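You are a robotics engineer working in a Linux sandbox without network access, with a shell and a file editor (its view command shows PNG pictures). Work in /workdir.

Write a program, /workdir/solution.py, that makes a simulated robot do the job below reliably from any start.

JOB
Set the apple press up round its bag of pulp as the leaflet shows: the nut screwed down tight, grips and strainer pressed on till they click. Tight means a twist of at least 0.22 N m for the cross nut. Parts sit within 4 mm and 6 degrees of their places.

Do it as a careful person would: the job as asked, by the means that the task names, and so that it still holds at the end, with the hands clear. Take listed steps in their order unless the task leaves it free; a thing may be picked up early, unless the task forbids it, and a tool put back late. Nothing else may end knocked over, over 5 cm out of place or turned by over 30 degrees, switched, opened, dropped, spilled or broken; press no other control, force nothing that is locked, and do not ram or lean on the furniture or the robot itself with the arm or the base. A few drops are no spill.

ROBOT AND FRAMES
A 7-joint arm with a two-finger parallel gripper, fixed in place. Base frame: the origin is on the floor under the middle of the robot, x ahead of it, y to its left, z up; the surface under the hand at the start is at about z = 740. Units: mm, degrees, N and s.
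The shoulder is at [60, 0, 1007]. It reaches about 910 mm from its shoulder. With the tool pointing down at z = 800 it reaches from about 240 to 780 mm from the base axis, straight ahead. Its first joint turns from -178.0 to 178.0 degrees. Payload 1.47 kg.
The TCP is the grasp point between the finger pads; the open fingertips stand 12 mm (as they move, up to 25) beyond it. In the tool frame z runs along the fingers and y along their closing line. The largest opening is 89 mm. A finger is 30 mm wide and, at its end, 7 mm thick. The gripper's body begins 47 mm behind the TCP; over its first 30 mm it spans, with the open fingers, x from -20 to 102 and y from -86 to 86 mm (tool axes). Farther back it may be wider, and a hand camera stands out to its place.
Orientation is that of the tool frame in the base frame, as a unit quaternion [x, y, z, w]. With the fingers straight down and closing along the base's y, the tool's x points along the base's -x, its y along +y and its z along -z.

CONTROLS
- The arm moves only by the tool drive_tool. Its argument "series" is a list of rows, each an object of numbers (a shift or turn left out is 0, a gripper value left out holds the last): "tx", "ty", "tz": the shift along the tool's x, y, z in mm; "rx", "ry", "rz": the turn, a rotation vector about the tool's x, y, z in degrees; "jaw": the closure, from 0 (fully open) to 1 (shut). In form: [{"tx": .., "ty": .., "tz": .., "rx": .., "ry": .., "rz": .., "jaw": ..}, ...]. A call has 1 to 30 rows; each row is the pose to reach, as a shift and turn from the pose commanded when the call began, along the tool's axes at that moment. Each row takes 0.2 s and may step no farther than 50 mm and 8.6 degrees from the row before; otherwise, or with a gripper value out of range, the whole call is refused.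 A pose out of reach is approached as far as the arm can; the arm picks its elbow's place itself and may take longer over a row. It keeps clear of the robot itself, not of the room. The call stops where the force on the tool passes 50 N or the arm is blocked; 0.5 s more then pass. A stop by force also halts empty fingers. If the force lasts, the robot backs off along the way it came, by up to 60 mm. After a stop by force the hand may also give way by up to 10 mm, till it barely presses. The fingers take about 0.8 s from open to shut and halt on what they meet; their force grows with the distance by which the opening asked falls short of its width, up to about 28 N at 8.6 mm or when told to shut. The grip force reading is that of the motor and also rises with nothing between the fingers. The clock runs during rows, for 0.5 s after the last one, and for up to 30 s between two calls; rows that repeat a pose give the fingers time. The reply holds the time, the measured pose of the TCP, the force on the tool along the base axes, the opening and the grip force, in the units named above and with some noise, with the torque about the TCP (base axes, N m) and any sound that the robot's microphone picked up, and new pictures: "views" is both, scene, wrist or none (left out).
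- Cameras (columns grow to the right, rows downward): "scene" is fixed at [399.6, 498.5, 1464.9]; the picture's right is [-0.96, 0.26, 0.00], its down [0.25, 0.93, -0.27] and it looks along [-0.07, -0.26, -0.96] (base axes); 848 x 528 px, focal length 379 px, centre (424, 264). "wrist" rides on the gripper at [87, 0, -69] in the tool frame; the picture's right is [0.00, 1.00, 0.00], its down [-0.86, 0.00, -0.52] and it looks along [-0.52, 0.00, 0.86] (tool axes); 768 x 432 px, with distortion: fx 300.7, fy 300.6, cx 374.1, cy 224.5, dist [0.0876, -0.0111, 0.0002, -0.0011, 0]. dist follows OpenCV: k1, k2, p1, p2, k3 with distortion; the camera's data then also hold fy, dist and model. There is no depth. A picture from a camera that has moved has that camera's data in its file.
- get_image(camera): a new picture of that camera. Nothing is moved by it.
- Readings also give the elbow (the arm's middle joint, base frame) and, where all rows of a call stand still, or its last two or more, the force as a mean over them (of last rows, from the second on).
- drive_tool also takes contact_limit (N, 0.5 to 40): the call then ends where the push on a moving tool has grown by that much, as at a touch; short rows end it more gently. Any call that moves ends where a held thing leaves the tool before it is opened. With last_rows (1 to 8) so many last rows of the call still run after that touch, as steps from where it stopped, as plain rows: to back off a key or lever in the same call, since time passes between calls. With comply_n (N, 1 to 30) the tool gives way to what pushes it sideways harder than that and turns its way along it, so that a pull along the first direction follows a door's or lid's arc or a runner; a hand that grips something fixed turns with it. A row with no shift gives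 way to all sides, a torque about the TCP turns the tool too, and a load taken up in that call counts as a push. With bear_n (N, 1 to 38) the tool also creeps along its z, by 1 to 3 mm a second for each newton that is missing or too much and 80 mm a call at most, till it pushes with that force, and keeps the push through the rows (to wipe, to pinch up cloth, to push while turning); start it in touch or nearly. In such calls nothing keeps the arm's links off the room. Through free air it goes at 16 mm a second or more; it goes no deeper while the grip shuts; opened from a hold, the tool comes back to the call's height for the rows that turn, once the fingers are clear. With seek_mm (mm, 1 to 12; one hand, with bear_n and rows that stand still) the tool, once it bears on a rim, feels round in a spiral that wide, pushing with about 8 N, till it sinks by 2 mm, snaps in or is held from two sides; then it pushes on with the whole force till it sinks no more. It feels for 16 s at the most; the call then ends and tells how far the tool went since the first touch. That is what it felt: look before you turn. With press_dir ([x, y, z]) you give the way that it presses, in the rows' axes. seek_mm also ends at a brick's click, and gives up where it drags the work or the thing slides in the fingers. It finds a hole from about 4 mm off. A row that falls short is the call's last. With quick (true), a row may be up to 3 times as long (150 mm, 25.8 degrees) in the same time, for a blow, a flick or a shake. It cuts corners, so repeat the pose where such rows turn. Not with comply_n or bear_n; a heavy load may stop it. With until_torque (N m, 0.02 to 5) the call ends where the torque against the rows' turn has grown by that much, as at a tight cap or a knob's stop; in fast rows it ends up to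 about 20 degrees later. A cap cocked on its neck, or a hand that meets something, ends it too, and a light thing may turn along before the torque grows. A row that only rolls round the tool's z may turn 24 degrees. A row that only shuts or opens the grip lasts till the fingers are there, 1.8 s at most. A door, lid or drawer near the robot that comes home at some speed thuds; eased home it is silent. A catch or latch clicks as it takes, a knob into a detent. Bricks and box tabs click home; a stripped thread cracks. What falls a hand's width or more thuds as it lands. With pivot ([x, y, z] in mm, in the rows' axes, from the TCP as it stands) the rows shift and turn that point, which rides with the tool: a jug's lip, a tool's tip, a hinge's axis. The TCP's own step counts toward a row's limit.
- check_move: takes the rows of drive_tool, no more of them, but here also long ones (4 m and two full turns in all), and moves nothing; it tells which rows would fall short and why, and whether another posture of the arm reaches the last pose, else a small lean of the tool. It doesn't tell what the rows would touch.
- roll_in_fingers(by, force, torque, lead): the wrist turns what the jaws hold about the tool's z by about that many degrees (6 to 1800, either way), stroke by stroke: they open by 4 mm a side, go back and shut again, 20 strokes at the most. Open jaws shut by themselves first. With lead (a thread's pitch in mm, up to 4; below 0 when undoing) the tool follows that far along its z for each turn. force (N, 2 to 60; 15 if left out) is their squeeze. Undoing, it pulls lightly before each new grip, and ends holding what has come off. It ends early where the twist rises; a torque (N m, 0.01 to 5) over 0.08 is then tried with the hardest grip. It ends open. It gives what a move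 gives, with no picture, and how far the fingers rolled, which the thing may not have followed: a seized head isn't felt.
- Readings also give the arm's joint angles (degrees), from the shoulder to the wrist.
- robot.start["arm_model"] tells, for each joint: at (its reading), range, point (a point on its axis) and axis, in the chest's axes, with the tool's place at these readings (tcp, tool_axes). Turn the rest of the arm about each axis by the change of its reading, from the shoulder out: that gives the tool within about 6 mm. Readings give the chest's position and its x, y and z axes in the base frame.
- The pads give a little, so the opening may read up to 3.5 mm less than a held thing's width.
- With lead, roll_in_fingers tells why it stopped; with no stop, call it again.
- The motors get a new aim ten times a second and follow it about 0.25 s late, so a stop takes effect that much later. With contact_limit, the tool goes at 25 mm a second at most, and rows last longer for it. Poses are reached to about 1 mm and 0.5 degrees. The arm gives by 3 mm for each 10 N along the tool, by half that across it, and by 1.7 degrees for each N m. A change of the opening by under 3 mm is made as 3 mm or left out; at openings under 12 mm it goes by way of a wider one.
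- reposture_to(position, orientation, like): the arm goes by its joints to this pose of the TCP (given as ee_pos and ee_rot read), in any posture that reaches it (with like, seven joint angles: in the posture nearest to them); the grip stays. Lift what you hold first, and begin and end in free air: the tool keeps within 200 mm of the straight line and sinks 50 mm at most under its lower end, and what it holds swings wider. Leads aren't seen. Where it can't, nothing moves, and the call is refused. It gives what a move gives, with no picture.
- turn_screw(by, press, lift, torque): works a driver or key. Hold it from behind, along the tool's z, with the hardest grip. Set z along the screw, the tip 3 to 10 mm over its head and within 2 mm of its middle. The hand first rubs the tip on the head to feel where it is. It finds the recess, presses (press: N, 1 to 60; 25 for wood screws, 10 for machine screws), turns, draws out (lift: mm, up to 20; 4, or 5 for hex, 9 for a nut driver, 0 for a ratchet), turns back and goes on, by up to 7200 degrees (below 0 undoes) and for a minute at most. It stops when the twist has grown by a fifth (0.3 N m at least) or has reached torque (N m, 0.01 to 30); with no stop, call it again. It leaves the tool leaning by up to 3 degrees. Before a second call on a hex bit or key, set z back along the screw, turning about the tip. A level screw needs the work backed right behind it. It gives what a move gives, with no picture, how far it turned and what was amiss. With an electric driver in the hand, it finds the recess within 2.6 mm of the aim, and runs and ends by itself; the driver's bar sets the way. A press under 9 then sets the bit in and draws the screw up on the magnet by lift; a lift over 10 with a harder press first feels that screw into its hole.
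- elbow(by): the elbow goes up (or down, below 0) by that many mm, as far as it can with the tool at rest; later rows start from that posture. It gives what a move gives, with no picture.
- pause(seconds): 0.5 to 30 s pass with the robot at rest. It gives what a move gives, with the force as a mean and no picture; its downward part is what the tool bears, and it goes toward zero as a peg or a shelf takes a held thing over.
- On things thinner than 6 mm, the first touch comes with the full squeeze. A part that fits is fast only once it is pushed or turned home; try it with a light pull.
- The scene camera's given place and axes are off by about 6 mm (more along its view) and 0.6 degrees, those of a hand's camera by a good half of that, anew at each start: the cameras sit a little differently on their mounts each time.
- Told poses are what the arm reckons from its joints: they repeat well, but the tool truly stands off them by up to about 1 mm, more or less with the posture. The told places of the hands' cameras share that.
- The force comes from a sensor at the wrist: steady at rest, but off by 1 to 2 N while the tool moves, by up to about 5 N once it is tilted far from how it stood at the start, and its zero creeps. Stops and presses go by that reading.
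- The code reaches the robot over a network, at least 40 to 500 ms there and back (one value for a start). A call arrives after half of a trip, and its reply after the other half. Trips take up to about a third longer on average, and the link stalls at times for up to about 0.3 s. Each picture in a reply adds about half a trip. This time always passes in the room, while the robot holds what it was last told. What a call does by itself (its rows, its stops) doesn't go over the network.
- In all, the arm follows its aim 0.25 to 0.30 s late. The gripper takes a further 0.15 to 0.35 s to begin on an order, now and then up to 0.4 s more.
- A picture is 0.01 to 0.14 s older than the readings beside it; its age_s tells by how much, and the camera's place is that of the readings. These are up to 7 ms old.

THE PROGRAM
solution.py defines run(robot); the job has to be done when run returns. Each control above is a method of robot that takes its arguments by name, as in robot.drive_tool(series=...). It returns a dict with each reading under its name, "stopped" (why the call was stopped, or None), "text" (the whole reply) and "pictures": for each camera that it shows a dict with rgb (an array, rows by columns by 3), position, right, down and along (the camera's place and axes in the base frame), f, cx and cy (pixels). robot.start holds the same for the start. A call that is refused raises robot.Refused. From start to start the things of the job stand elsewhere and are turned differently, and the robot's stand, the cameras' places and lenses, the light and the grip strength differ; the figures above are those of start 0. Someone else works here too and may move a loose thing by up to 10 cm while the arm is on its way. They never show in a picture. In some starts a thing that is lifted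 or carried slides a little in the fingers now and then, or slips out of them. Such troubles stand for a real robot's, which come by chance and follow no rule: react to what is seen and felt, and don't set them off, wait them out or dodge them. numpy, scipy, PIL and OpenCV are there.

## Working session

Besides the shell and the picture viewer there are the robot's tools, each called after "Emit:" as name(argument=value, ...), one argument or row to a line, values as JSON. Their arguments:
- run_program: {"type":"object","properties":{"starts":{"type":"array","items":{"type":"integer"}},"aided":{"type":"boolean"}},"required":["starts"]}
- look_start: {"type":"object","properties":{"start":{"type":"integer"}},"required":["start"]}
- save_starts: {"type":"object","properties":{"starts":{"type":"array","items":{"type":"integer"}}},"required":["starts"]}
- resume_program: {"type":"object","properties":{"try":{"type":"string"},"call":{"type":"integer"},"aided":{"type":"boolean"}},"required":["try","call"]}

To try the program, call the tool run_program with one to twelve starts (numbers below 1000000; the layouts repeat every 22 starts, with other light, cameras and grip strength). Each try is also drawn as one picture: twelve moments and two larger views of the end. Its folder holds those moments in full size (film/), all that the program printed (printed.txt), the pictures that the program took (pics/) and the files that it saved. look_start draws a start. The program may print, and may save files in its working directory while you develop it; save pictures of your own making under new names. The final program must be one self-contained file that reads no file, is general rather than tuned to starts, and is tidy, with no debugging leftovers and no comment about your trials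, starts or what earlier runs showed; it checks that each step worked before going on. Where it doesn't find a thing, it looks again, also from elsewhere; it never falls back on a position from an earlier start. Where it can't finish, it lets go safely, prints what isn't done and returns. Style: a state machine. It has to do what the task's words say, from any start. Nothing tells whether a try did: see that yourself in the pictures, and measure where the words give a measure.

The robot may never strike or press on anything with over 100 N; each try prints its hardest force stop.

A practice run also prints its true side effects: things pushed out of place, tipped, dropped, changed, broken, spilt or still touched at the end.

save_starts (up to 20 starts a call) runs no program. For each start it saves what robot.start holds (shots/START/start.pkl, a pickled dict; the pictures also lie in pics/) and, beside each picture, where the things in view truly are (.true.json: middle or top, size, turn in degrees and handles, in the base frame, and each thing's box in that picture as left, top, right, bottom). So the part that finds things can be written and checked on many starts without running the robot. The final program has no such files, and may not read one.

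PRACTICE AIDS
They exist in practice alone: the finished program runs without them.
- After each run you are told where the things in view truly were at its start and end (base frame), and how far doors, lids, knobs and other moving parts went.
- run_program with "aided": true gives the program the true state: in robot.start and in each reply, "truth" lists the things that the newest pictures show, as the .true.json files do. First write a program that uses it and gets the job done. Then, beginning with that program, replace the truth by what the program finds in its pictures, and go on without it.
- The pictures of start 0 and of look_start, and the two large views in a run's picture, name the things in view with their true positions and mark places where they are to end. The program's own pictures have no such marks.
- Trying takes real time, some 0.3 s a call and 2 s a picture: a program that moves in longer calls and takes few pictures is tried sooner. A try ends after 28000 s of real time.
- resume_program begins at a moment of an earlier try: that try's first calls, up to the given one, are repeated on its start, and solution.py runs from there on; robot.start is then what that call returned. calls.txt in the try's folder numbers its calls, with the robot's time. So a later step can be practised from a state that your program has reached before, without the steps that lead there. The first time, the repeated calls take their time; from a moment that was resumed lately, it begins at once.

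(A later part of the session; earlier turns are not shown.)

View /workdir/tmp/a.png

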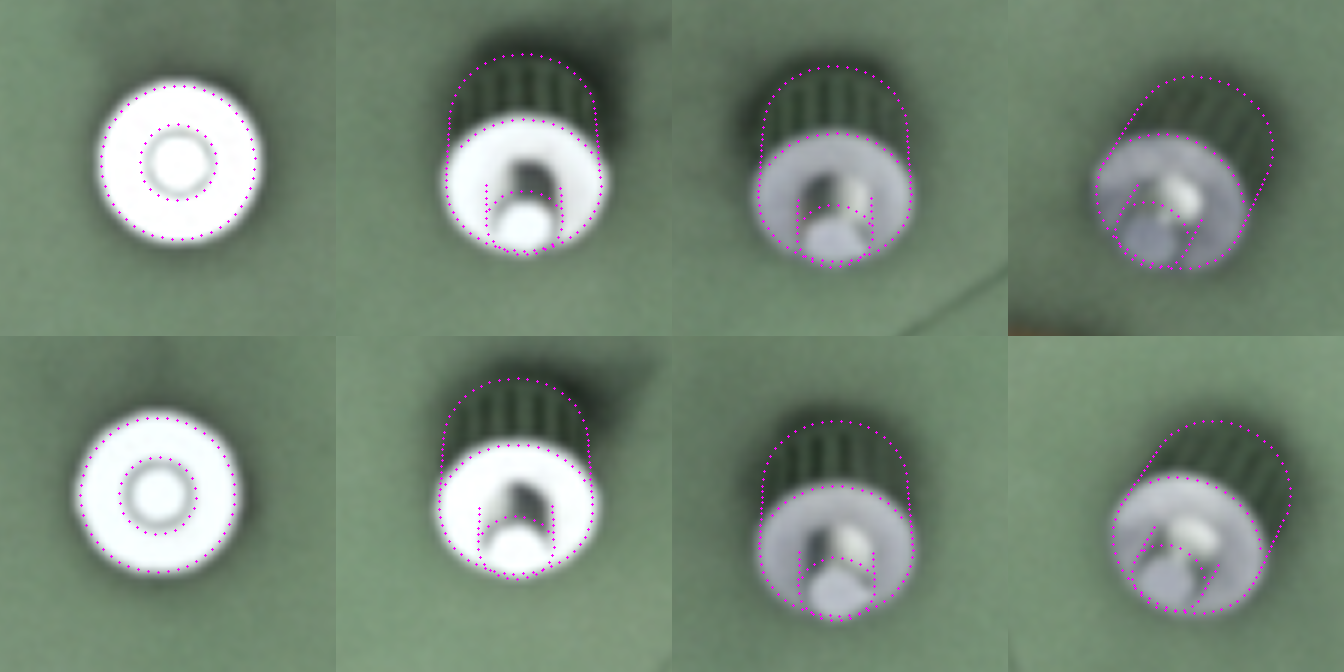

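```bash
cd /workdir && cat src/f_planning.py src/g_steps.py
```

```text
# ---------------------------------------------------------------- choosing a grasp

def all_round(z, width):
    return [((0, 0, z), turn(z=a)[:3, 0], width, 0.0) for a in range(0, 180, 15)]


def slat(k, z, cost, hoop=0.0):
    return apply(turn(z=SLAT * k), (79.6 + hoop / 2, 0, z)), turn(z=SLAT * k)[:3, 0], 8.8 + hoop, cost


X, Y = np.eye(3)[:2]
SLATS = [((77.5, 0, 97), X, 13.0, 0.0), *[slat(k, 97, 0.3) for k in (-5, -4, -3, -2, 2, 3, 4, 5)],
         *[slat(k, 8, 2.0) for k in (-5, -2, 0, 2, 5)], *[slat(k, 30, 0.5, 2.0) for k in (-5, 5)]]
# Where the pads may take a part: a point, the closing line, the width there and a cost.
HANDLES = {
    "green half": SLATS, "red half": SLATS,
    "pin": all_round(96, 18.8) + all_round(99, 18.8),
    "half plate": [((CRIB, y, 27), X, 22.0, abs(y) / 50) for y in range(-24, 25, 8)] + [((37.6, 0, 7), X, 73.5, 3.0)]
    + [((x, y, 6.8), UP, 13.6, 2.0) for x, y in ((10, -24), (10, 24), (65, 0))],
    "block": [((x, 0, 16), Y, 22.0, abs(x) / 25) for x in range(-40, 41, 10)]
    + [((x, 0, 12), axis, width, 3.0) for x in (-53, -20, 0, 20, 53) for axis, width in ((Y, 22.0), (UP, 24.0))],
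    "thrust plate": all_round(20, 33.6),
    "nut": [((0, 0, 16), Y, 30.0, 0.0), ((0, 0, 8), Y, 30.0, 1.0), ((0, 0, 12), UP, 24.0, 0.0)]
    + [((x, 0, z), X, 9.6, 0.0) for x in (-PEG_X, PEG_X) for z in (32, 35)],
    "grip": all_round(27, 24.0) + [((0, 0, 22), UP, 44.0, 1.0)],
    "dish": [((x, 0, 35), X, 3.0, 0.3) for x in (-48.5, 48.5)]
    + [((x, y, 35), Y, 3.0, 0.5) for x in (-24, 24) for y in (-26.5, 26.5)]
    + [((x, 0, z), Y, 56.0, 2.0 * (z < 20)) for x in (-28, 28) for z in (10, 34)] + [((x, 0, 22), UP, 44.0, 2.0) for x in (-40, 40)],
    "strainer": all_round(31, 27.6) + all_round(35, 27.6),
}
BITES = {4: 0.6, 8: 0.15, 12: 0.0}
SIDEWAYS = {-11: 0.8, -8: 0.3, 0: 0.0, 8: 0.3, 11: 0.8}
STEEPEST, TIGHTEST, FAR, BACK = 72.0, 1.0, 16.0, 36.0
CELL, CELLS = 5, 600
FIT, SHIFT, TIP, TOPPLE, DRAG = "fit it", "shift it on the bench", "tip it upright", "let it topple", "drag it"


class Grasps:
    """All the ways to hold one kind of part, as poses of the tool in the part's frame."""

    def __init__(self, kind):
        rows = []
        for point, across, width, cost in HANDLES[kind]:
            first = unit(np.cross(np.cross(across, UP if abs(across[2]) < 0.5 else Y), across))
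            for y, angle in itertools.product((across, -across), range(0, 360, 10)):
                frame = shift(*point)
                frame[:3, :3] = np.c_[np.cross(y, first), y, first] @ turn(y=angle)[:3, :3]
                rows += [(frame @ shift(-side, 0, bite - fingertip(width)), width, cost + BITES[bite] + SIDEWAYS[side])
                         for bite in BITES for side in SIDEWAYS]
        self.shape, self.heavy, self.fits = SHAPES[kind], kind in HALVES, {}
        self.tools, self.widths, self.costs = (np.array(column) for column in zip(*rows))
        self.tips = np.array([fingertip(width) for width in self.widths])
        if kind == "pin":
            eyes = self.tools[:, :3, :3] @ CAMERA_AT + self.tools[:, :3, 3]
            shaft_span = angle_between(eyes, eyes - 80 * UP)
            off_centre = angle_between(-eyes, self.tools[:, :3, :3] @ CAMERA_VIEW)
            self.costs += 0.3 * (np.maximum(13 - shaft_span, 0) + np.maximum(off_centre - 26, 0))

    def suit(self, purpose):
        """Which grasps suit a purpose: the nut is fitted along its axis, and is only lifted by its hub."""
        if self.shape is not SHAPES["nut"]:
            return np.ones(len(self.tools), bool)
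        along_axis = (self.tools[:, 2, 2] < -0.999) & (length(self.tools[:, :2, 3]) < 1)
        return {TIP: self.widths < 12, FIT: along_axis}.get(purpose, self.widths > 12)

    def above(self, pose, floor):
        """Which grasps lean no more than they may and keep the hand above the floor, with the part at this pose."""
        upward, heights = pose[2, :3] @ self.tools[:, :3, :3], self.tools[:, :3, 3] @ pose[2, :3] + pose[2, 3]
        tips = self.tips * upward[:, 2] - 15 * np.abs(upward[:, 0]) - (self.widths / 2 + 16) * np.abs(upward[:, 1])
        usable = (heights + tips > floor + 2) & (-upward[:, 2] > np.cos(np.radians(STEEPEST)))
        for width in np.unique(self.widths):
            these = usable & (self.widths == width)
            lowest = np.minimum(finger_shape(width + 11).lowest(upward[these]), HAND.lowest(upward[these]) - 4)
            usable[these] = heights[these] + lowest > floor + 2
        return usable

    def twists(self, pose):
        """For each grasp, a cost for the twist of a heavy part's weight about the closing line."""
        pads = self.tools[:, :3, 3] + self.tools[:, :3, 2] * (self.tips[:, None] - 8)
        levers = np.abs(np.cross(self.shape.balance - pads, self.tools[:, :3, 1]) @ pose[2, :3]) * self.heavy
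        return np.where(levers < 42, (levers / 28) ** 2, np.inf)

    def fit(self, k):
        """Whether the hand touches the part with its pads alone."""
        if k not in self.fits:
            self.fits[k] = all(gap((shape, self.tools[k]), (self.shape, np.eye(4))) > 1.0
                               for shape in (finger_shape(self.widths[k] + 5), HAND))
        return self.fits[k]


def gap(one, other):
    """A lower bound of the distance between two things, each (shape, pose), up to FAR."""
    least = FAR
    for (shape, pose), (body, place) in ((one, other), (other, one)):
        between = inverse(place) @ pose
        middle = apply(between, shape.middle)
        if length(middle - np.clip(middle, body.low, body.high)) > shape.radius + FAR:
            return FAR
        points = apply(between, shape.points)
        points = points[((points > body.low - FAR) & (points < body.high + FAR)).all(1)]
        if len(points):
            least = min(least, body.distance(points).min())
    return least


def misses(part, tools, opening):
    return all(gap((finger_shape(opening), tool), part) > 1 for tool in tools)


def rises_past(part, tool, opening):
    """Whether open fingers can go straight up from a part."""
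    return misses(part, [shift(z=z) @ tool for z in (0, 6, 14, 28, 40, 55, 80, 110)], opening)


def first_of(moves):
    return next(filter(None, moves), None)


def standing_at(height, shape, pose):
    """The pose, raised or lowered till the shape's lowest point is at a height."""
    return shift(z=height - apply(pose, shape.corners)[:, 2].min()) @ pose


def solids_of(things):
    return [apply(pose, corners) for shape, pose in things for corners, _ in shape.solids]


def relief(solids, room=0):
    """A map of the base frame from above: the top of the highest convex solid within this room of each cell."""
    tops = np.full((CELLS, CELLS), -1e4, np.float32)
    for corners in sorted(solids, key=lambda corners: corners[:, 2].max()):
        cv2.fillConvexPoly(tops, cv2.convexHull(np.int32(corners[:, :2] / CELL + CELLS / 2)), corners[:, 2].max())
    return cv2.dilate(tops, cv2.getStructuringElement(cv2.MORPH_ELLIPSE, (2 * room // CELL + 1,) * 2))


def cheapest_walk(costs):
    """A column for each row of a table, from the middle one by neighbours back to it, with the least sum of costs."""
    middle = costs.shape[1] // 2
    totals, walk = [np.where(np.arange(costs.shape[1]) == middle, 0, np.inf)], [middle]
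    for row in costs[1:]:
        totals.append(row + minimum_filter1d(totals[-1], 3))
    for total in totals[-2::-1]:
        first = max(walk[0] - 1, 0)
        walk.insert(0, first + total[first:walk[0] + 2].argmin())
    return walk


class Move:
    """What is to be done with a part: where the tool picks it and how the tool then holds it (both in the
    part's frame), its width there, the opening to come with, how far it comes in along the fingers,
    and the poses on the part's way, the last one its goal."""

    def __init__(self, part, purpose, pick, tool, width, opening, back, route):
        self.part, self.purpose, self.pick, self.tool, self.width = part, purpose, pick, tool, width
        self.opening, self.back, self.route, self.origin = opening, back, route, part.pose


class Planner:
    """Chooses grasps that the arm reaches and that keep the hand clear of everything."""
    RISES = (20, 55, 100, 160, 230)

    def __init__(self, site, kinematics):
        self.site, self.kinematics, self.grasps = site, kinematics, {}

    def grasps_of(self, kind):
        if kind not in self.grasps:
            self.grasps[kind] = Grasps(kind)
        return self.grasps[kind]

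    def postures(self, tools):
        """The joint angles for tool poses, and a cost for each that is infinite out of reach."""
        keys = np.round(np.c_[tools[:, :3, 3] / 14, tools[:, :3, 1:3].reshape(-1, 6) * 12]).astype(int)
        _, first, which = np.unique(keys, axis=0, return_index=True, return_inverse=True)
        joints, reached = self.kinematics.solve(tools[first])
        lifts = np.clip(BENCH_Z + SPINDLE_Z + 70 - tools[first, 2, 3], 50, 110)
        lifted, liftable = self.kinematics.solve([shift(z=lift) @ tool for lift, tool in zip(lifts, tools[first])])
        strain = np.maximum(self.kinematics.strain(joints), self.kinematics.strain(lifted))
        strain[~reached | ~liftable | (np.abs(lifted - joints).max(1) > 60)] = np.inf
        lean, slant = (angle_between(tools[:, :3, :3] @ way, -UP) for way in (UP, CAMERA_VIEW))
        return joints[which.ravel()], strain[which.ravel()] + 0.5 * (lean / 45) ** 2 + 0.3 * (slant / 50) ** 2 + np.abs(tools[:, 2, 1])

    def clearance(self, tools, opening, joints, but=()):
        """How near the hand and arm come to anything at these tool poses and above the first and last of them."""
        centres, radii = self.kinematics.links(joints)
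        things, least = self.site.things(*but) + self.site.bounds, min(FAR, (centres[:, 2] - radii).min() - self.site.bench_z)
        ends = [tools[0]] + [tools[-1]] * bool(np.abs(tools[-1] - tools[0])[:2].max() > 0.1)
        for tool in [*tools[::-1], *(shift(z=rise) @ end for rise in self.RISES for end in ends)]:
            balls = centres + tool[:3, 3] - tools[-1][:3, 3]
            for shape, pose in things:
                least = min(least, gap((finger_shape(opening), tool), (shape, pose)), gap((HAND, tool), (shape, pose)) - 1.5)
                if shape is not self.site.bounds[-1][0]:
                    least = min(least, (shape.distance(apply(inverse(pose), balls)) - radii).min())
                if least < TIGHTEST:
                    return least
        return least

    def crowding(self, tools, opening, joints, but=()):
        """A cost that grows as the clearance shrinks."""
        clear = self.clearance(tools, opening, joints, but)
        if clear < TIGHTEST or len(tools) > 1 and not self.kinematics.can_follow(tools):
            return np.inf
        return 5 / clear - 5 / FAR

    def tilted(self, part, angle):
        """The part's pose with its far side raised by an angle, as fingers that reach out so will leave it."""
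        outward = unit((part.centre - self.kinematics.shoulder) * [1, 1, 0])
        pose = about(part.centre, turn(*angle * np.cross(outward, UP))) @ part.pose
        return standing_at(part.heights.min(), part.shape, pose)

    def choose(self, parts, purpose, routes, shun, tilt=0.0):
        """The best move of one of the parts along one of the routes, or None.  Shunned grasps cost more."""
        if not routes:
            return None
        grasps, floor = self.grasps_of(parts[0].kind), self.site.bench_z
        origins, goals = [self.tilted(part, tilt) for part in parts], [route[-1] for route in routes]
        pickable = [grasps.suit(purpose) & grasps.above(origin, floor) for origin in origins]
        placeable = np.array([grasps.above(goal, floor) for goal in goals])
        pick_joints, pick_costs = self.posture_table(origins, grasps, pickable & placeable.any(0))
        place_joints, place_costs = self.posture_table(goals, grasps, placeable & np.isfinite(pick_costs).any(0))
        if purpose != TIP:
            pick_costs += [grasps.twists(origin) for origin in origins]
            place_costs += [grasps.twists(goal) for goal in goals]
        costs = pick_costs[:, None] + place_costs[None] + grasps.costs
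        for tool in shun:
            costs += 0.8 * (np.einsum("nij,ij->n", grasps.tools[:, :3, :3], tool[:3, :3]) > 2.9)
        known, best, lowest = {}, None, np.inf
        for p, r, k in zip(*np.unravel_index(np.argsort(costs, axis=None), costs.shape)):
            cost, part, tool, width = costs[p, r, k], parts[p], grasps.tools[k], grasps.widths[k]
            if cost >= lowest - 0.1 or len(known) > (400 if best else 2500):
                break
            if not grasps.fit(k):
                continue
            grasp, opening = origins[p] @ tool, width + 11 + tilt / 3
            ends = [([pose @ tool for pose in routes[r]], width + 8, place_joints[r, k]), ([grasp], opening, pick_joints[p, k])]
            keys = [(np.round(np.array(tools)[[0, -1], :3] * [30, 30, 30, 1]).astype(int).tobytes(), wide) for tools, wide, _ in ends]
            for key, end in zip(keys, ends):
                if key not in known and cost + sum(known.get(key, 0) for key in keys) < lowest:
                    known[key] = self.crowding(*end, [part])
            cost += sum(known.get(key, np.inf) for key in keys)
            back = self.way_in(part, grasp, opening, pick_joints[p, k]) if cost < lowest else None
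            if back is not None:
                best, lowest = Move(part, purpose, inverse(part.pose) @ grasp, tool, width, opening, back, routes[r]), cost
                best.cost = cost  # dev
        return best

    def way_in(self, part, grasp, opening, joints):
        """0 if the fingers can come straight down to a grasp, BACK if they can come in lengthwise, else None."""
        if rises_past(part, grasp, opening):
            return 0.0
        tools = [grasp @ shift(z=-BACK * share) for share in (1, 0.6, 0.3, 0)]
        if misses(part, tools, opening) and self.clearance(tools, opening, joints, [part]) > TIGHTEST:
            return BACK if self.clearance(tools[:1], opening, joints) > TIGHTEST else None
        return None

    def best_route(self, part, hold, width, routes):
        """The best of the routes for a part that sits so in the fingers, or None if none is open."""
        ways = [np.array(route) @ inverse(hold) for route in routes]
        joints, costs = self.postures(np.array([tools[-1] for tools in ways]))
        best, lowest = None, np.inf
        for k in np.argsort(costs)[:40]:
            low = min(apply(ways[k][-1], shape.corners)[:, 2].min() for shape in (HAND, finger_shape(width + 8)))
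            if costs[k] < lowest and low > self.site.bench_z + 1:
                cost = costs[k] + self.crowding(ways[k], width + 8, joints[k], [part])
                best, lowest = (routes[k], cost) if cost < lowest else (best, lowest)
        return best

    def skyline(self, part):
        """A relief for a carried part to keep above.  Loose things may have been moved, and missing ones be anywhere."""
< truncated lines 271-288 >
...st).sum() / 5)), [last] * 5]
        skyline, pulls, steps = self.skyline(part), np.arange(-180, 181, 15), np.arange(len(postures))
        table = np.array([self.skimming(joints, carried, skyline, pulls) for joints in postures])
        needs = table[..., 2, 3].copy()
        for _ in range(4):
            joints, reached = self.kinematics.solve(table)
            effort = np.reshape(1e4 * ~reached + 80 * self.kinematics.strain(joints), (len(table), -1))
            walk = cheapest_walk(table[..., 2, 3] + 0.15 * np.abs(pulls) + effort)
            way, heights = table[steps, walk], (needs[steps, walk] - 40 * np.maximum(np.abs(steps[:, None] - steps) - 2, 0)).max(1)
            heights[[0, -1]] = np.maximum(heights[[0, -1]], self.kinematics.forward([first, last])[0][:, 2, 3])
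            way[:, 2, 3] = np.minimum(np.maximum.accumulate(heights), np.maximum.accumulate(heights[::-1])[::-1])
            joints, reached = self.kinematics.solve(way)
            if reached.all() and np.abs(np.diff(joints, axis=0)).max() < 30:
                return way
            table[..., 2, 3] = np.maximum(table[..., 2, 3], way[:, 2, 3:])
        return None

    def posture_table(self, poses, grasps, usable):
        """Joint angles and costs for each pose of a part and each grasp; infinite costs for those not usable."""
        joints, costs = np.zeros((*usable.shape, 7), np.float32), np.full(usable.shape, np.inf)
        for which, ks in zip(*(batches(index, 40000) for index in np.nonzero(usable))):
            joints[which, ks], costs[which, ks] = self.postures(np.array(poses)[which] @ grasps.tools[ks])
        return joints, costs

    def pressing(self, point, pitches, way=(np.eye(4),)):
        """The best tool pose that has the shut fingertips on a point from above and can go a way from there, or None."""
        tools = np.array([shift(*point) @ tool_down(heading, pitch) @ shift(z=-fingertip(0))
                          for heading in range(0, 360, 15) for pitch in pitches])
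        joints, costs = self.postures(way[-1] @ tools)
        costs = np.maximum(costs, self.postures(tools)[1]) + 20 * (1 + tools[:, 2, 2])
        for k in np.flatnonzero(np.isfinite(costs)):
            costs[k] += self.crowding([shift(z=8 + 12 * abs(tools[k, 2, 0])) @ step @ tools[k] for step in way], 0, joints[k])
        return tools[costs.argmin()] if np.isfinite(costs.min()) else None

    def view_of(self, part):
        """A tool pose over the press from which the hand camera sees a part there."""
        way = bearing(part.centre - self.kinematics.shoulder)
        views = np.array([viewpoint(part.centre, way + side, 25, max(BENCH_Z + 480 - part.centre[2], 200))
                          for side in range(90, 271, 30)])
        return views[self.postures(views)[1].argmin()]

    def next_move(self, parts, routes, shun):
        """A move that gains something; else one that lays a part where there is such a move; else one that changes anything."""
        move, rests = self.gaining_move(parts, routes, shun), RESTS[parts[0].kind]
        for tilt, part in itertools.product((0, 16, 22, 28), parts):
            for rest in [resting(part.shape, -part.pose[2, :3]), *rests[:2] * (tilt == 0)]:
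                move = move or self.shifting(part, [rest], shun, lambda: self.gaining_move([part], routes, ()), tilt)
        for rest, part in itertools.product(rests[:2], parts):
            if move is None and np.abs(rest[2, :3] - part.pose[2, :3]).max() > 0.3:
                move = self.toppling(part, rest, shun)
        return move or first_of(map(self.dragging, parts)) or self.clearing(parts[0], shun)

    def clearing(self, part, shun):
        """A move that lays a part on a free spot of the bench, in any way; None if there is no grasp."""
        poses = [*RESTS[part.kind], grounded(part.shape, -part.pose[2, :3])]
        return first_of(self.choose([part], SHIFT, self.to_free_spots(part, [pose]), shun) for pose in poses)

    def gaining_move(self, parts, routes, shun):
        """The move that fits one of the parts, else one that stands a part upright, else None."""
        kind, upright = parts[0].kind, RESTS[parts[0].kind][0]
        move = None if kind in HALVES and parts[0].pose[2, 2] < 0.8 else self.choose(parts, FIT, routes, shun)
        for part in parts:
            if move is None and part.pose[2, 2] < 0.8 < upright[2, 2]:
                move = self.tipping(part, shun) or self.shifting(part, [upright], shun, lambda: True)
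            if move is None and part.pose[2, 2] < -0.5 and upright[2, 2] > 0.8:
                move = self.toppling(part, upright, shun)
        return move

    def toppling(self, part, rest, shun):
        """A move that sets a part down leaning as little as can be from a resting pose, into which it surely falls."""
        def leaning(angle):
            downs = [[-(turn(*turn(z=way)[:3, 0] * lean) @ rest)[2, :3] for lean in (angle, angle + 10)] for way in range(0, 360, 90)]
            return [grounded(part.shape, down) for down, further in downs if resting(part.shape, further)[2, :3] @ rest[2, :3] > 0.9]
        return first_of(self.choose([part], TOPPLE, self.to_free_spots(part, leaning(angle)), shun) for angle in (20, 35, 50, 60))

    def to_free_spots(self, part, poses):
        """Routes that set a part down in one of these poses, turned any way, where the bench is free."""
        return [[shift(*spot + UP * z) @ turn(z=yaw) @ pose for z in (25, 0)]
                for spot in self.free_spots(part) for pose in poses for yaw in range(0, 360, 30)]

    def shifting(self, part, poses, shun, useful, tilt=0.0):
        """A move to a free spot of the bench, where the part, in one of these poses, has to pass a test."""
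        here, routes = part.pose, self.to_free_spots(part, poses)
        for _ in range(12):
            move = self.choose([part], SHIFT, routes, shun, tilt)
            if move is None:
                break
            part.pose = move.route[-1]
            passed, part.pose = useful(), here
            if passed:
                return move
            routes = [route for route in routes if np.abs(route[-1] - move.route[-1])[:3, :3].max() > 0.1]
        return None

    def tipping(self, part, shun):
        """The move that rolls a nut or a basket half from its side over its bottom rim; None for any other part."""
        site, shape, bore = self.site, part.shape, part.pose[:3, 2]
        if part.kind not in ("nut", *HALVES) or abs(bore[2]) > 0.7 or part.heights.min() > site.bench_z + 3:
            return None
        axis, angle = unit(np.cross(bore, UP)), angle_between(bore, UP)
        rim = min(apply(part.pose, shape.corners[shape.corners[:, 2] < 0.5]), key=lambda corner: corner[2])
        route = [standing_at(part.heights.min() + 0.6, shape, about(rim, turn(*axis * angle * share)) @ part.pose)
                 for share in np.linspace(0, 1, 10)[1:]]
        if not site.on_bench(apply(route[-1], shape.balance), 0.3 * shape.radius) \
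                or any(gap((shape, pose), thing) < 2 for pose in route[1:] for thing in site.things(part)):
            return None
        return self.choose([part], TIP, [route], shun)

    def dragging(self, part):
        """The move that draws a part over the bench by the fingertips on its top, to where it is handier; or None."""
        site, points, balance = self.site, apply(part.pose, part.shape.points), apply(part.pose, part.shape.balance)
        others = site.things(part) + site.bounds
        least = [min(gap(part, other) - 2, 4) for other in others]
        point = points[(length((points - balance)[:, :2]) - 20 * points[:, 2]).argmin()]
        pulls = np.array([turn(z=way)[:3, 0] * far for way in range(0, 360, 20) for far in (50, 100, 160)])
        for pull in pulls[np.argsort(self.handiness(part, (part.centre + pulls) * [1, 1, 0] + site.bench_z * UP))]:
            way = [shift(*pull * share) for share in np.linspace(0, 1, 6)]
            if not site.on_press(part) and site.on_bench(balance + pull, 40) \
                    and all(gap((part.shape, step @ part.pose), other) > room for step in way for other, room in zip(others, least)):
                tool = self.pressing(point, (0, 20, 40, 55), way)
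                if tool is not None:
                    tool = inverse(part.pose) @ tool
                    return Move(part, DRAG, tool, tool, 0, 0, 0, [step @ part.pose for step in way])
        return None

    def handiness(self, part, spots):
        """A cost for each point of the bench as a place for a part: low where there is room and the arm is at ease."""
        site, flat = self.site, apply(inverse(self.site.press.pose), spots)[:, :2]
        room = np.minimum(flat - site.low, site.high - flat).min(-1) + 30
        for (shape, pose), z in itertools.product(site.things(part), (8, 66)):
            room = np.minimum(room, shape.distance(apply(inverse(pose), spots + z * UP)))
        room -= part.shape.radius
        reach = length((spots - self.kinematics.shoulder)[:, :2])
        return np.maximum(70 - room, 0) + 0.3 * np.abs(reach - 450) + 0.03 * length(spots - part.centre) + 1e4 * (room < 12)

    def free_spots(self, part, count=3):
        """The handiest points of the bench, apart from each other."""
        site, chosen = self.site, []
        grid = np.dstack(np.meshgrid(*[np.arange(a + 60, b - 59, 20) for a, b in zip(site.low, site.high)]))
        spots = apply(site.press.pose, level(grid.reshape(-1, 2), 0))
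        cost = self.handiness(part, spots)
        while len(chosen) < count and cost.min() < 1e4:
            chosen.append(spots[cost.argmin()])
            cost[length(spots - chosen[-1]) < 90] = np.inf
        return chosen


# ---------------------------------------------------------------- the leaflet's steps

class Step:
    """A part's place in the press's frame, the ways to it as shifts from that place, and the turns that it may
    have there.  Its bearers, each a thing's number in the assembly and a point of it, are what it has to meet;
    its gate, given likewise, is what it has to get past on the way.  A part that has to be fastened stands
    proud of its place till it is.  From less than the slack over its goal, it can only slide home."""

    def __init__(self, kind, place, ways, bearers, turns=(0,), proud=0.0, gate=(), slack=2.5):
        self.kind, self.place, self.ways, self.turns, self.proud = kind, place, ways, turns, proud
        self.bearers, self.gate, self.slack = bearers, gate, slack

    def frame(self, assembly, bearers=()):
        """The press's frame, moved as the bearers are off their seats."""
        if self.kind == "grip":
            return assembly[NUT].pose
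        press, bearers = assembly[PRESS].pose, bearers or self.bearers
        meant = np.array([point for _, point in bearers], float)
        found = np.array([apply(inverse(press) @ assembly[k].pose @ inverse(assembly[k].seat), point) for k, point in bearers])
        yaw = wrap(bearing(found[-1] - found[0]) - bearing(meant[-1] - meant[0])) * (length((meant[-1] - meant[0])[:2]) > 10)
        return press @ shift(*found.mean(0)) @ turn(z=yaw) @ shift(*-meant.mean(0))

    def concerned(self, assembly):
        """The parts of the assembly that this one has to meet or get past."""
        return [assembly[k] for k in sorted({k for k, _ in [*self.bearers, *self.gate]} - {PRESS})]

    def routes(self, frame):
        return [[frame @ shift(*offset) @ self.place @ turn(z=angle) for offset in [*way, (0, 0, self.proud)]]
                for way in self.ways for angle in self.turns]

    def seats(self, frame):
        """The poses that a part may have in its place, or nearly in it."""
        turns = range(0, 180, 10) if self.kind == "nut" else (0,)
        return [frame @ shift(z=z) @ self.place @ turn(z=angle) for z in (0, 5, 11) for angle in turns]

    def seat_of(self, part, frame):
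        """The place, with that of its turns that is nearest to the part's."""
        yaw = bearing((inverse(frame @ self.place) @ part.pose)[:2, 0])
        return self.place @ turn(z=yaw if self.turns is ANY_TURN else min(self.turns, key=lambda angle: abs(wrap(yaw - angle))))

    def has(self, part, frame, fastened):
        """Whether a part is in its place.  One that is fastened there can only be off by the error of the measure."""
        over, within = (0.0, 5.0) if fastened else (self.proud, 3.5)
        offset, middle = inverse(frame @ self.seat_of(part, frame)) @ part.pose, part.shape.middle
        miss = apply(offset, middle) - middle
        if self.kind == "block" and offset[2, 3] + CRIB * abs(offset[2, 0]) + 11 * abs(offset[2, 1]) > 2.4:
            return False
        return length(miss - UP * np.clip(miss[2], 0, over)) < within and length(as_vector(offset)[3:]) < 5


def from_above(height):
    return [[(0, 0, height)]]


def block_step(layer, side):
    """A block lies in the notches of the two battens or blocks under it."""
    frame, under = turn(z=90 * layer) @ shift(0, CRIB * side, 178 + 16 * layer), HALF_PLATES + 2 * layer
    return Step("block", frame, from_above(18), [(under + k, apply(frame, (x, 0, 0))) for k, x in enumerate((CRIB, -CRIB))], END_FOR_END)


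def half_plate_step(side):
    """A half plate goes down between the spindle and the basket's rib; the second one lies true to the first."""
    gate = [(PRESS, BAG_Z * UP), (BASKET + (side < 0), (72 * side, 0, BAG_Z))]
    bearers = gate if side > 0 else [(HALF_PLATES, (0, -CRIB, BAG_Z)), gate[0], (HALF_PLATES, (0, CRIB, BAG_Z))]
    return Step("half plate", shift(z=BAG_Z) @ turn(z=90 - 90 * side), [[(10 * side, 0, 33), (0, 0, 33)]], bearers, gate=gate)


ANY_TURN, END_FOR_END = range(0, 360, 15), (0, 180)
PRESS, BASKET, HALF_PLATES, NUT = 0, 2, 6, 15
THRUST_Z, NUT_Z = 234.0, 260.0
BY_PRESS = [(PRESS, TRAY_Z * UP)]
LEAFLET = [
    *[Step(kind, shift(z=TRAY_Z) @ turn(z=90 - 90 * side), [[(6 * side, 0, 92), (6 * side, 0, 3.5), (0, 0, 3.5)]], BY_PRESS)
      for kind, side in (("green half", 1), ("red half", -1))],
    *[Step("pin", shift(0, PIN_Y * side, 77.5), from_above(89),
           [(k, (0, PIN_Y * side, BAG_Z)) for k in (PRESS, BASKET, BASKET + 1, BASKET + 1)], ANY_TURN, slack=8) for side in (1, -1)],
    *[half_plate_step(side) for side in (1, -1)],
    *[block_step(layer, side) for layer in range(3) for side in (1, -1)],
    Step("thrust plate", shift(z=THRUST_Z), from_above(SPINDLE_Z - THRUST_Z + 10), BY_PRESS, ANY_TURN),
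    Step("nut", shift(z=NUT_Z), from_above(SPINDLE_Z - NUT_Z + 10), BY_PRESS, ANY_TURN, 11.5),
    *[Step("grip", shift(PEG_X * side, 0, 19.2), from_above(30), [(NUT, None)], ANY_TURN, 1.3, slack=14) for side in (1, -1)],
    Step("dish", shift(DISH_X), [[(x, y, 9), (0, 0, 9)] for x, y in ((-58, 0), (-14, 62), (-14, -62))], BY_PRESS, END_FOR_END, slack=4),
    Step("strainer", shift(OUTLET_X, 0, 58), from_above(26), BY_PRESS, ANY_TURN, 1.0),
]
```

```bash
cd /workdir && sed -n 1,340p src/h_job.py
```

```text
# ---------------------------------------------------------------- the job

NEAR_PRESS = np.array([2.0, 2.0, 1.0, 0.15, 0.15, 0.3])
SLIDES = (4, 8, 12, -5)
SLIPS = [shift(x) for x in (3, -3, 6, -6)] + [turn(y=angle) for angle in (9, -9, 20, -20)]
HOPS = [(0, 0), (1.4, 0), (-1.4, 0), (0, 1.4), (0, -1.4), (2, 2), (-2, -2), (2, -2), (-2, 2)]
ON_THREAD = np.array([1.5, 1.5, 5.0, 0.5, 0.5, 6.0])
WRIST_END, CRANK, TIGHT, FIRMEST = 168.0, 46.0, 0.38, 44.0


class Job:
    """A state machine: each state is a method that returns the next state."""
    TRIES = 16

    def __init__(self, robot):
        self.robot, self.arm = robot, Arm(robot)
        self.site = self.planner = self.move = None
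        self.steps, self.tries, self.shunned, self.lost = list(LEAFLET), 0, [], []
        self.held = self.hold = self.first_hold = self.grasped_at = self.planned_in = self.placed = None
        self.drift, self.trail, self.tight_at = np.eye(4), [], 0.0
        self.fastened = self.doubtful = self.shaken = False

    @property
    def step(self):
        return self.steps[0]

    @property
    def frame(self):
        return self.step.frame(self.site.assembly)

    def run(self):
        state = self.survey
        while state:
            try:
                state = state()
            except Exception as trouble:
                print(f"{self.steps[0].kind if self.steps else 'end'}: {trouble}")
                state = self.recover if self.steps else None

    # ---- moving and looking

    @property
    def carried(self):
        """The hand and what it holds, each as (shape, pose in the tool's frame)."""
        hand = [(finger_shape(self.arm.opening), np.eye(4)), (HAND, np.eye(4))]
        return hand + ([(self.held.shape, self.hold)] if self.held else [])

    def is_clear(self, tool):
        """Whether the hand and what it holds have room at a tool pose."""
        standing = self.site.things(self.held) + self.site.bounds if self.site else []
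        return all(gap((shape, tool @ pose), other) > 10 for shape, pose in self.carried for other in standing)

    def can_stand(self, tool, opening):
        """Whether the arm reaches a pose, and has ample room there and above it."""
        joints, reached = self.arm.kinematics.solve(tool)
        return reached[0] and (self.planner is None or self.planner.clearance([tool], opening, joints[0]) > 10)

    def travel(self, goal, opening=None):
        """Carries the hand and what it holds over everything on the bench to a pose."""
        arm, points = self.arm, np.vstack(solids_of([*self.carried, (finger_shape(0), np.eye(4))]))
        way = arm.kinematics.forward(np.linspace(*arm.joints_to(goal), 15))[0]
        hang = max(-(points @ pose[2, :3]).min() for pose in (arm.aim, *way, goal))
        height = max(BENCH_Z + SPINDLE_Z, self.site.top if self.site else 0) + 60 + hang
        rise = arm.ascent(arm.aim, height, self.is_clear) if arm.aim[2, 3] < height - 10 else [arm.aim]
        arm.travel(self.off_walls(rise), self.off_walls(arm.ascent(goal, height, self.is_clear))[::-1], opening)

    def off_walls(self, way):
        """A way up that goes on, away from the walls, till the hand can turn freely."""
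        if self.site is None:
            return way
        press = self.site.press.pose
        over = np.maximum(apply(inverse(press), way[-1][:3, 3])[:2] - self.site.high + 130, 0)
        away = shift(*-press[:2, :2] @ over) @ way[-1]
        return way + [away] * bool(over.any() and self.arm.kinematics.can_follow([way[-1], away]))

    def skim(self, goal):
        """Carries the held part to a pose as low as is safe, so that it can't fall far."""
        way = self.planner.low_way(self.held, self.carried, *self.arm.joints_to(goal))
        self.log("low way", way is not None and len(way))
        if way is None:
            self.travel(goal)
        else:
            self.arm.glide(way)
            self.arm.follow([goal])

    def views_of(self, point, distance, rolls=range(-180, 180, 30)):
        """Pictures of a point from above and from three sides, as far as the arm gets there."""
        pictures, way, kinematics = [], bearing(point - self.arm.kinematics.shoulder), self.arm.kinematics
        for side, pitches in ((180, (31, 15, 40)), *[(side, (0, 15, 40, 52)) for side in (265, 95, 20)]):
            choices = list(itertools.product(pitches, rolls))
            views = np.array([viewpoint(point, way + side, pitch, distance, roll) for pitch, roll in choices])
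            costs = kinematics.strain(kinematics.solve(views)[0]) + [2 * pitches.index(pitch) + abs(roll) / 180 for pitch, roll in choices]
            view = next((view for view in views[np.argsort(costs)] if self.can_stand(view, MAX_OPENING)), None)
            if view is not None:
                self.travel(view, MAX_OPENING)
                pictures.append(self.arm.look())
        return pictures

    def sweep(self, aside=0.0):
        """Pictures of the whole bench, which the scene camera tells the direction of."""
        arm, shoulder = self.arm, self.arm.kinematics.shoulder
        scene = Picture(self.robot.get_image(camera="scene")["pictures"]["scene"], Camera())
        bench = scene.on_level(np.argwhere(scene.colours[::4, ::4] == BENCH)[:, ::-1] * 4, BENCH_Z) - shoulder
        ways = bearing(bench[length(bench[:, :2]) < 900].T)
        middle = (np.mean(np.percentile(ways, [2, 98])) if len(ways) > 50 else 0) + aside
        ways = np.minimum(middle + np.arange(-60, 61, 30), 104 - np.arange(40, -1, -10))
        pictures = []
        for way in ways if bearing(arm.pose[:3, 3] - shoulder) < ways.mean() else ways[::-1]:
            self.travel(shift(*shoulder[:2]) @ turn(z=way) @ shift(470, 0, BENCH_Z + 420) @ tool_down(180, 32), MAX_OPENING)
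            pictures.append(arm.look())
        return pictures

    def read_hold(self, picture):
        """Measures how the part sits in the fingers: as it was grasped, as it was last seen, slid or swung."""
        part, tool, others = self.held, self.arm.pose, self.seen_things(self.held)
        pads, last = tool @ shift(z=fingertip(self.move.width) - 8), tool @ self.hold
        down = -unit(UP - tool[2, 1] * tool[:3, 1])
        guesses = [(0, tool @ self.first_hold, WIDE), (0.03, last, COARSE[1:])]
        guesses += [(0.03, last, WIDE)] * (self.hold is not self.first_hold)
        guesses += [(0.05, shift(*slide * down) @ last, WIDE) for slide in SLIDES]
        guesses += [(0.06, pads @ slip @ inverse(pads) @ last, COARSE[1:]) for slip in SLIPS if part.kind != "pin"]
        rating = -1
        kk = 0  # dev
        for cost, guess, rounds in guesses:
            if rating < 0.6 or cost < 0.06:
                pose = in_fingers(part.shape, guess, pads, picture, rounds + FINE, others)
                merit = support(part.shape, pose, [picture], others) - cost
                kk = cost if merit > rating else kk  # dev
                rating, part.pose = (merit, pose) if merit > rating else (rating, part.pose)
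        self.log("hold", rating, kk, as_vector(inverse(pads) @ part.pose @ inverse(self.first_hold) @ inverse(tool) @ pads))
        if rating < 0.25:
            self.doubtful = True
            raise Trouble("it isn't seen in the fingers")
        self.hold = inverse(tool) @ part.pose

    def has_hold(self):
        return self.arm.opening > max(self.move.width - 5.5, 0.6)

    def check_hold(self):
        if not self.has_hold():
            raise Trouble("it left the fingers")

    def seen_things(self, *but):
        """The things of the site where the latest picture of the press has them."""
        return [(shape, self.drift @ pose) for shape, pose in self.site.things(*but)]

    def read_press(self, picture, part):
        """Measures how far the press stands from where the arm, in this posture, takes it to be."""
        frame = self.site.press.pose @ shift(z=BAG_Z)
        self.drift = fit([thing for thing in self.site.assembly if thing is not part], [picture], NEAR_PRESS, frame,
                         WIDE[1:] + FINE, [(part.shape, self.drift @ part.pose)])
        self.log("press", as_vector(inverse(frame) @ self.drift @ frame))

    def read_part(self, part):
        """Measures a part at the press in a new picture, and tells how well the picture bears it out."""
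        picture = self.arm.look()
        self.read_press(picture, part)
        if part.kind == "grip" and self.placed:
            on_nut = inverse(self.frame) @ part.pose
            self.site.refresh([self.site.assembly[NUT]], picture, self.drift)
            part.pose = self.frame @ on_nut
        others, guesses, spread = self.seen_things(part), [self.drift @ part.pose], LOOSE
        if part.kind in HALVES:
            guesses = [best_fit(part.kind, guesses[0], [picture], others, LOOSE)[1].pose, *guesses]
        if part.kind == "nut" and self.step.kind == "nut" and length((part.pose - self.site.press.pose)[:2, 3]) < 5:
            guesses = [self.drift @ self.site.press.pose @ shift(z=NUT_Z + height) @ turn(z=angle)
                       for height in (0, 5, 10) for angle in range(0, 180, 6)]
            guesses, spread = sorted(guesses, key=lambda pose: -likeness(part.shape, pose, [picture], others))[:4], ON_THREAD
        rating, pose = best_refined(part.shape, guesses, [picture], spread, WIDE[len(guesses) == 1:] + FINE, others)
        part.pose = inverse(self.drift) @ pose
        self.site.refresh(self.step.concerned(self.site.assembly), picture, self.drift)
        return rating, picture

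    def tool_for(self, pose):
        """The tool's pose that has the held part at this pose of the site."""
        return self.drift @ pose @ inverse(self.hold)

    def rise(self, height):
        """Goes straight up, gently at first, as far as the arm reaches."""
        poses = [shift(z=z) @ self.arm.aim for z in (3, 8, 16, 30, 50, 80, height) if z <= height]
        reached = self.arm.kinematics.solve(poses)[1]
        self.arm.follow([pose for k, pose in enumerate(poses) if k < 4 or reached[k]], or_short=True)

    def forget(self, *parts):
        """Has parts searched for, beginning where they were last."""
        self.lost += [part for part in parts if part in self.site.loose]
        self.site.loose = [thing for thing in self.site.loose if thing not in parts]

    # ---- states

    def survey(self):
        arm, sweep = self.arm, self.sweep(15 * (self.tries % 3) * (-1) ** self.tries)
        sight_fingers(sweep, arm.pose, arm.opening)
        view = TopView(sweep, shift(z=BENCH_Z), (-100, -700), (800, 700))
        rated = [best_fit("press", guess, sweep, []) for guess in view.guesses(SHAPES["press"], np.eye(4), 3)]
        rating, press = max(rated, key=lambda pair: pair[0], default=(0, None))
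        if rating < 0.3:
            raise Trouble("the press isn't in view")
        pictures = sweep + self.views_of(apply(press.pose, 90 * UP), 370, (0,))
        rated = [best_fit("press", press.pose @ turn(z=yaw), pictures, []) for yaw in range(-14, 15, 7)]
        press = max(rated, key=lambda pair: pair[0])[1]
        upright = shift(*press.pose[:3, 3]) @ turn(z=bearing(press.pose[:2, 0]))
        press.pose = fit([(press.shape, upright), (SHAPES["spindle"], upright)], pictures, (6, 6, 2, 0, 0, 3), upright,
                         COARSE[1:] + FINE + FINE, camera=arm.camera) @ upright
        self.log("press rating", rate(press, pictures, []), support(*press, pictures, []), likeness(*press, pictures, []), as_vector(press.pose), as_vector(arm.camera.mount))
        if rate(press, pictures, []) < 0.52:
            raise Trouble("the press isn't seen well")
        self.site = Site(press, pictures, arm.kinematics.shoulder)
        self.site.take_stock(pictures)
        self.planner, self.tries = Planner(self.site, arm.kinematics), 0
        self.log("survey", as_vector(press.pose), as_vector(arm.camera.mount), [k for k in STOCK if self.site.missing(k)])
        return self.plan

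    def plan(self):
        if not self.steps:
            return self.finish
        self.tries += 1
        if self.tries > self.TRIES:
            return self.give_up
        step = self.step
        parts = [thing for thing in self.site.loose if thing.kind == step.kind]
        if not parts:
            raise Trouble("it isn't in view")
        self.placed = next((part for part in parts if step.has(part, self.frame, self.fastened)), None)
        if self.placed:
            self.travel(self.planner.view_of(self.placed), MAX_OPENING)
            return self.inspect
        strays = sorted(filter(self.site.on_press, self.site.loose), key=lambda part: -part.centre[2])
        if strays[1:] or strays and strays[0].kind != step.kind:
            self.move = self.planner.clearing(strays[0], self.shunned)
        else:
            self.move = self.planner.next_move(strays or parts, step.routes(self.frame), self.shunned)
        if self.move is None:
            self.forget(*strays[:1] or parts)
            raise Trouble("no grasp fits")
        self.planned_in = self.frame
        self.log("plan", step.kind, self.move.purpose, getattr(self.move, "cost", 0), self.move.part.centre, apply(self.move.tool, [0, 0, fingertip(self.move.width)]), self.move.tool[2, [0, 2]])
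        return self.approach

    def approach(self):
        """Goes over the part and checks that it and its neighbours still lie as they were seen."""
        move, site, part = self.move, self.site, self.move.part
        ready, before = part.pose @ move.pick @ shift(z=-move.back), part.centre
        height = max(ready[2, 3] + 55, site.bench_z + 150)
        hovers = [shift(z=height - pose[2, 3]) @ pose for pose in (ready @ shift(z=-back) for back in (60, 30, 0))]
        self.travel(next((pose for pose in hovers[:-1] if self.can_stand(pose, move.opening)), hovers[-1]), move.opening)
        self.drift = np.eye(4)
        if site.on_press(part):
            rating, picture = self.read_part(part)
        else:
            picture = self.arm.look()
            rating = site.find_again(part, picture)
        self.log("seen", rating, part.centre - before)
        if rating < Site.LIKELY:
            part.pose = move.origin
            self.forget(part)
        self.forget(*site.review([picture], before, 0.25))
        if self.lost:
            return self.search
        change = as_vector(inverse(move.origin) @ part.pose)
        if length(part.centre - before) > 9 or length(change[3:]) > 12:
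            return self.plan
        return self.drag if move.purpose == DRAG else self.grasp

    def drag(self):
        """Draws a part over the bench with the shut fingertips on its top; how it then lies has to be seen."""
        arm, move = self.arm, self.move
        tool = move.part.pose @ move.pick
        arm.follow([shift(z=arm.aim[2, 3] - tool[2, 3]) @ tool, shift(z=25) @ tool])
        if not arm.move(shift(z=self.site.bench_z + 6 - move.part.heights.max()) @ tool, 3, contact_limit=3):
            arm.bear(arm.line(move.route[-1] @ inverse(move.origin) @ arm.aim, 6), 5)
            move.part.pose = move.route[-1]
        self.log("dragged", arm.pose[:3, 3] - tool[:3, 3], arm.force, arm.stopped)
        self.rise(80)
        self.forget(move.part)
        return self.search

    def grasp(self):
        arm, move = self.arm, self.move
        goal = self.grasped_at = self.drift @ move.part.pose @ move.pick
        ready = goal @ shift(z=-move.back)
        arm.follow([shift(z=arm.aim[2, 3] - ready[2, 3]) @ ready, shift(z=50) @ ready])
        arm.settle(shift(z=42) @ ready, 0.8)
        if not arm.drive(arm.line(ready, 5) + arm.line(goal, 5, ready), contact_limit=5):
            if length((arm.pose - goal)[:3, 3]) > 2.5:
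                raise Trouble("the fingers met something on the way down")
            arm.move(shift(z=1) @ arm.aim)
        arm.set_opening(0)
        self.log("grasp", arm.opening, move.width, as_vector(inverse(self.grasped_at) @ arm.pose), arm.force)
        if not -4.5 < arm.opening - move.width < 2.5 or arm.opening < 0.6:
            raise Trouble("the fingers didn't close on it")
        self.hold = self.first_hold = inverse(move.tool)
        self.drift, self.doubtful = np.eye(4), False
        if move.purpose == TIP:
            return self.tip
        self.held = move.part
        return self.lift

    def tip(self):
        """Rolls a part upright, with its weight on the bench."""
        arm, move = self.arm, self.move
        aside = self.grasped_at @ inverse(move.origin @ move.tool)
        rows, last = [], arm.aim
        for pose in move.route:
            rows += arm.line(aside @ pose @ move.tool, start=last)
            last = rows[-1]
        if not arm.drive(rows + [last], contact_limit=12):
            raise Trouble("it met something on the bench")
        self.log("tipped", arm.opening, arm.force, arm.torque)
        self.held = move.part
        return self.release

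    def lift(self):
        self.fastened, self.arm.heard = False, ""
        if not self.arm.move(shift(z=8) @ self.arm.aim, 4, contact_limit=15):
            self.check_hold()
            self.held = None
            raise Trouble("it is stuck")
        self.rise(40)
        self.log("lifted", self.arm.opening, self.arm.force, self.arm.torque)
        self.check_hold()
        self.read_hold(self.arm.look())
        return self.carry

    def carry(self):
        """Takes the part to the start of its route; if it has slid in the fingers, of a route that is still open."""
        move = self.move
        if self.has_slid():
            routes = self.step.routes(self.planned_in) if move.purpose == FIT else [move.route]
            move.route = self.planner.best_route(self.held, self.hold, move.width, routes)
            if move.route is None:
                raise Trouble("it has slid too far in the fingers")
            move.tool = inverse(self.hold)
        self.skim(shift(z=4) @ self.tool_for(move.route[0]))
        self.check_hold()
        return self.line_up

    def has_slid(self):
```

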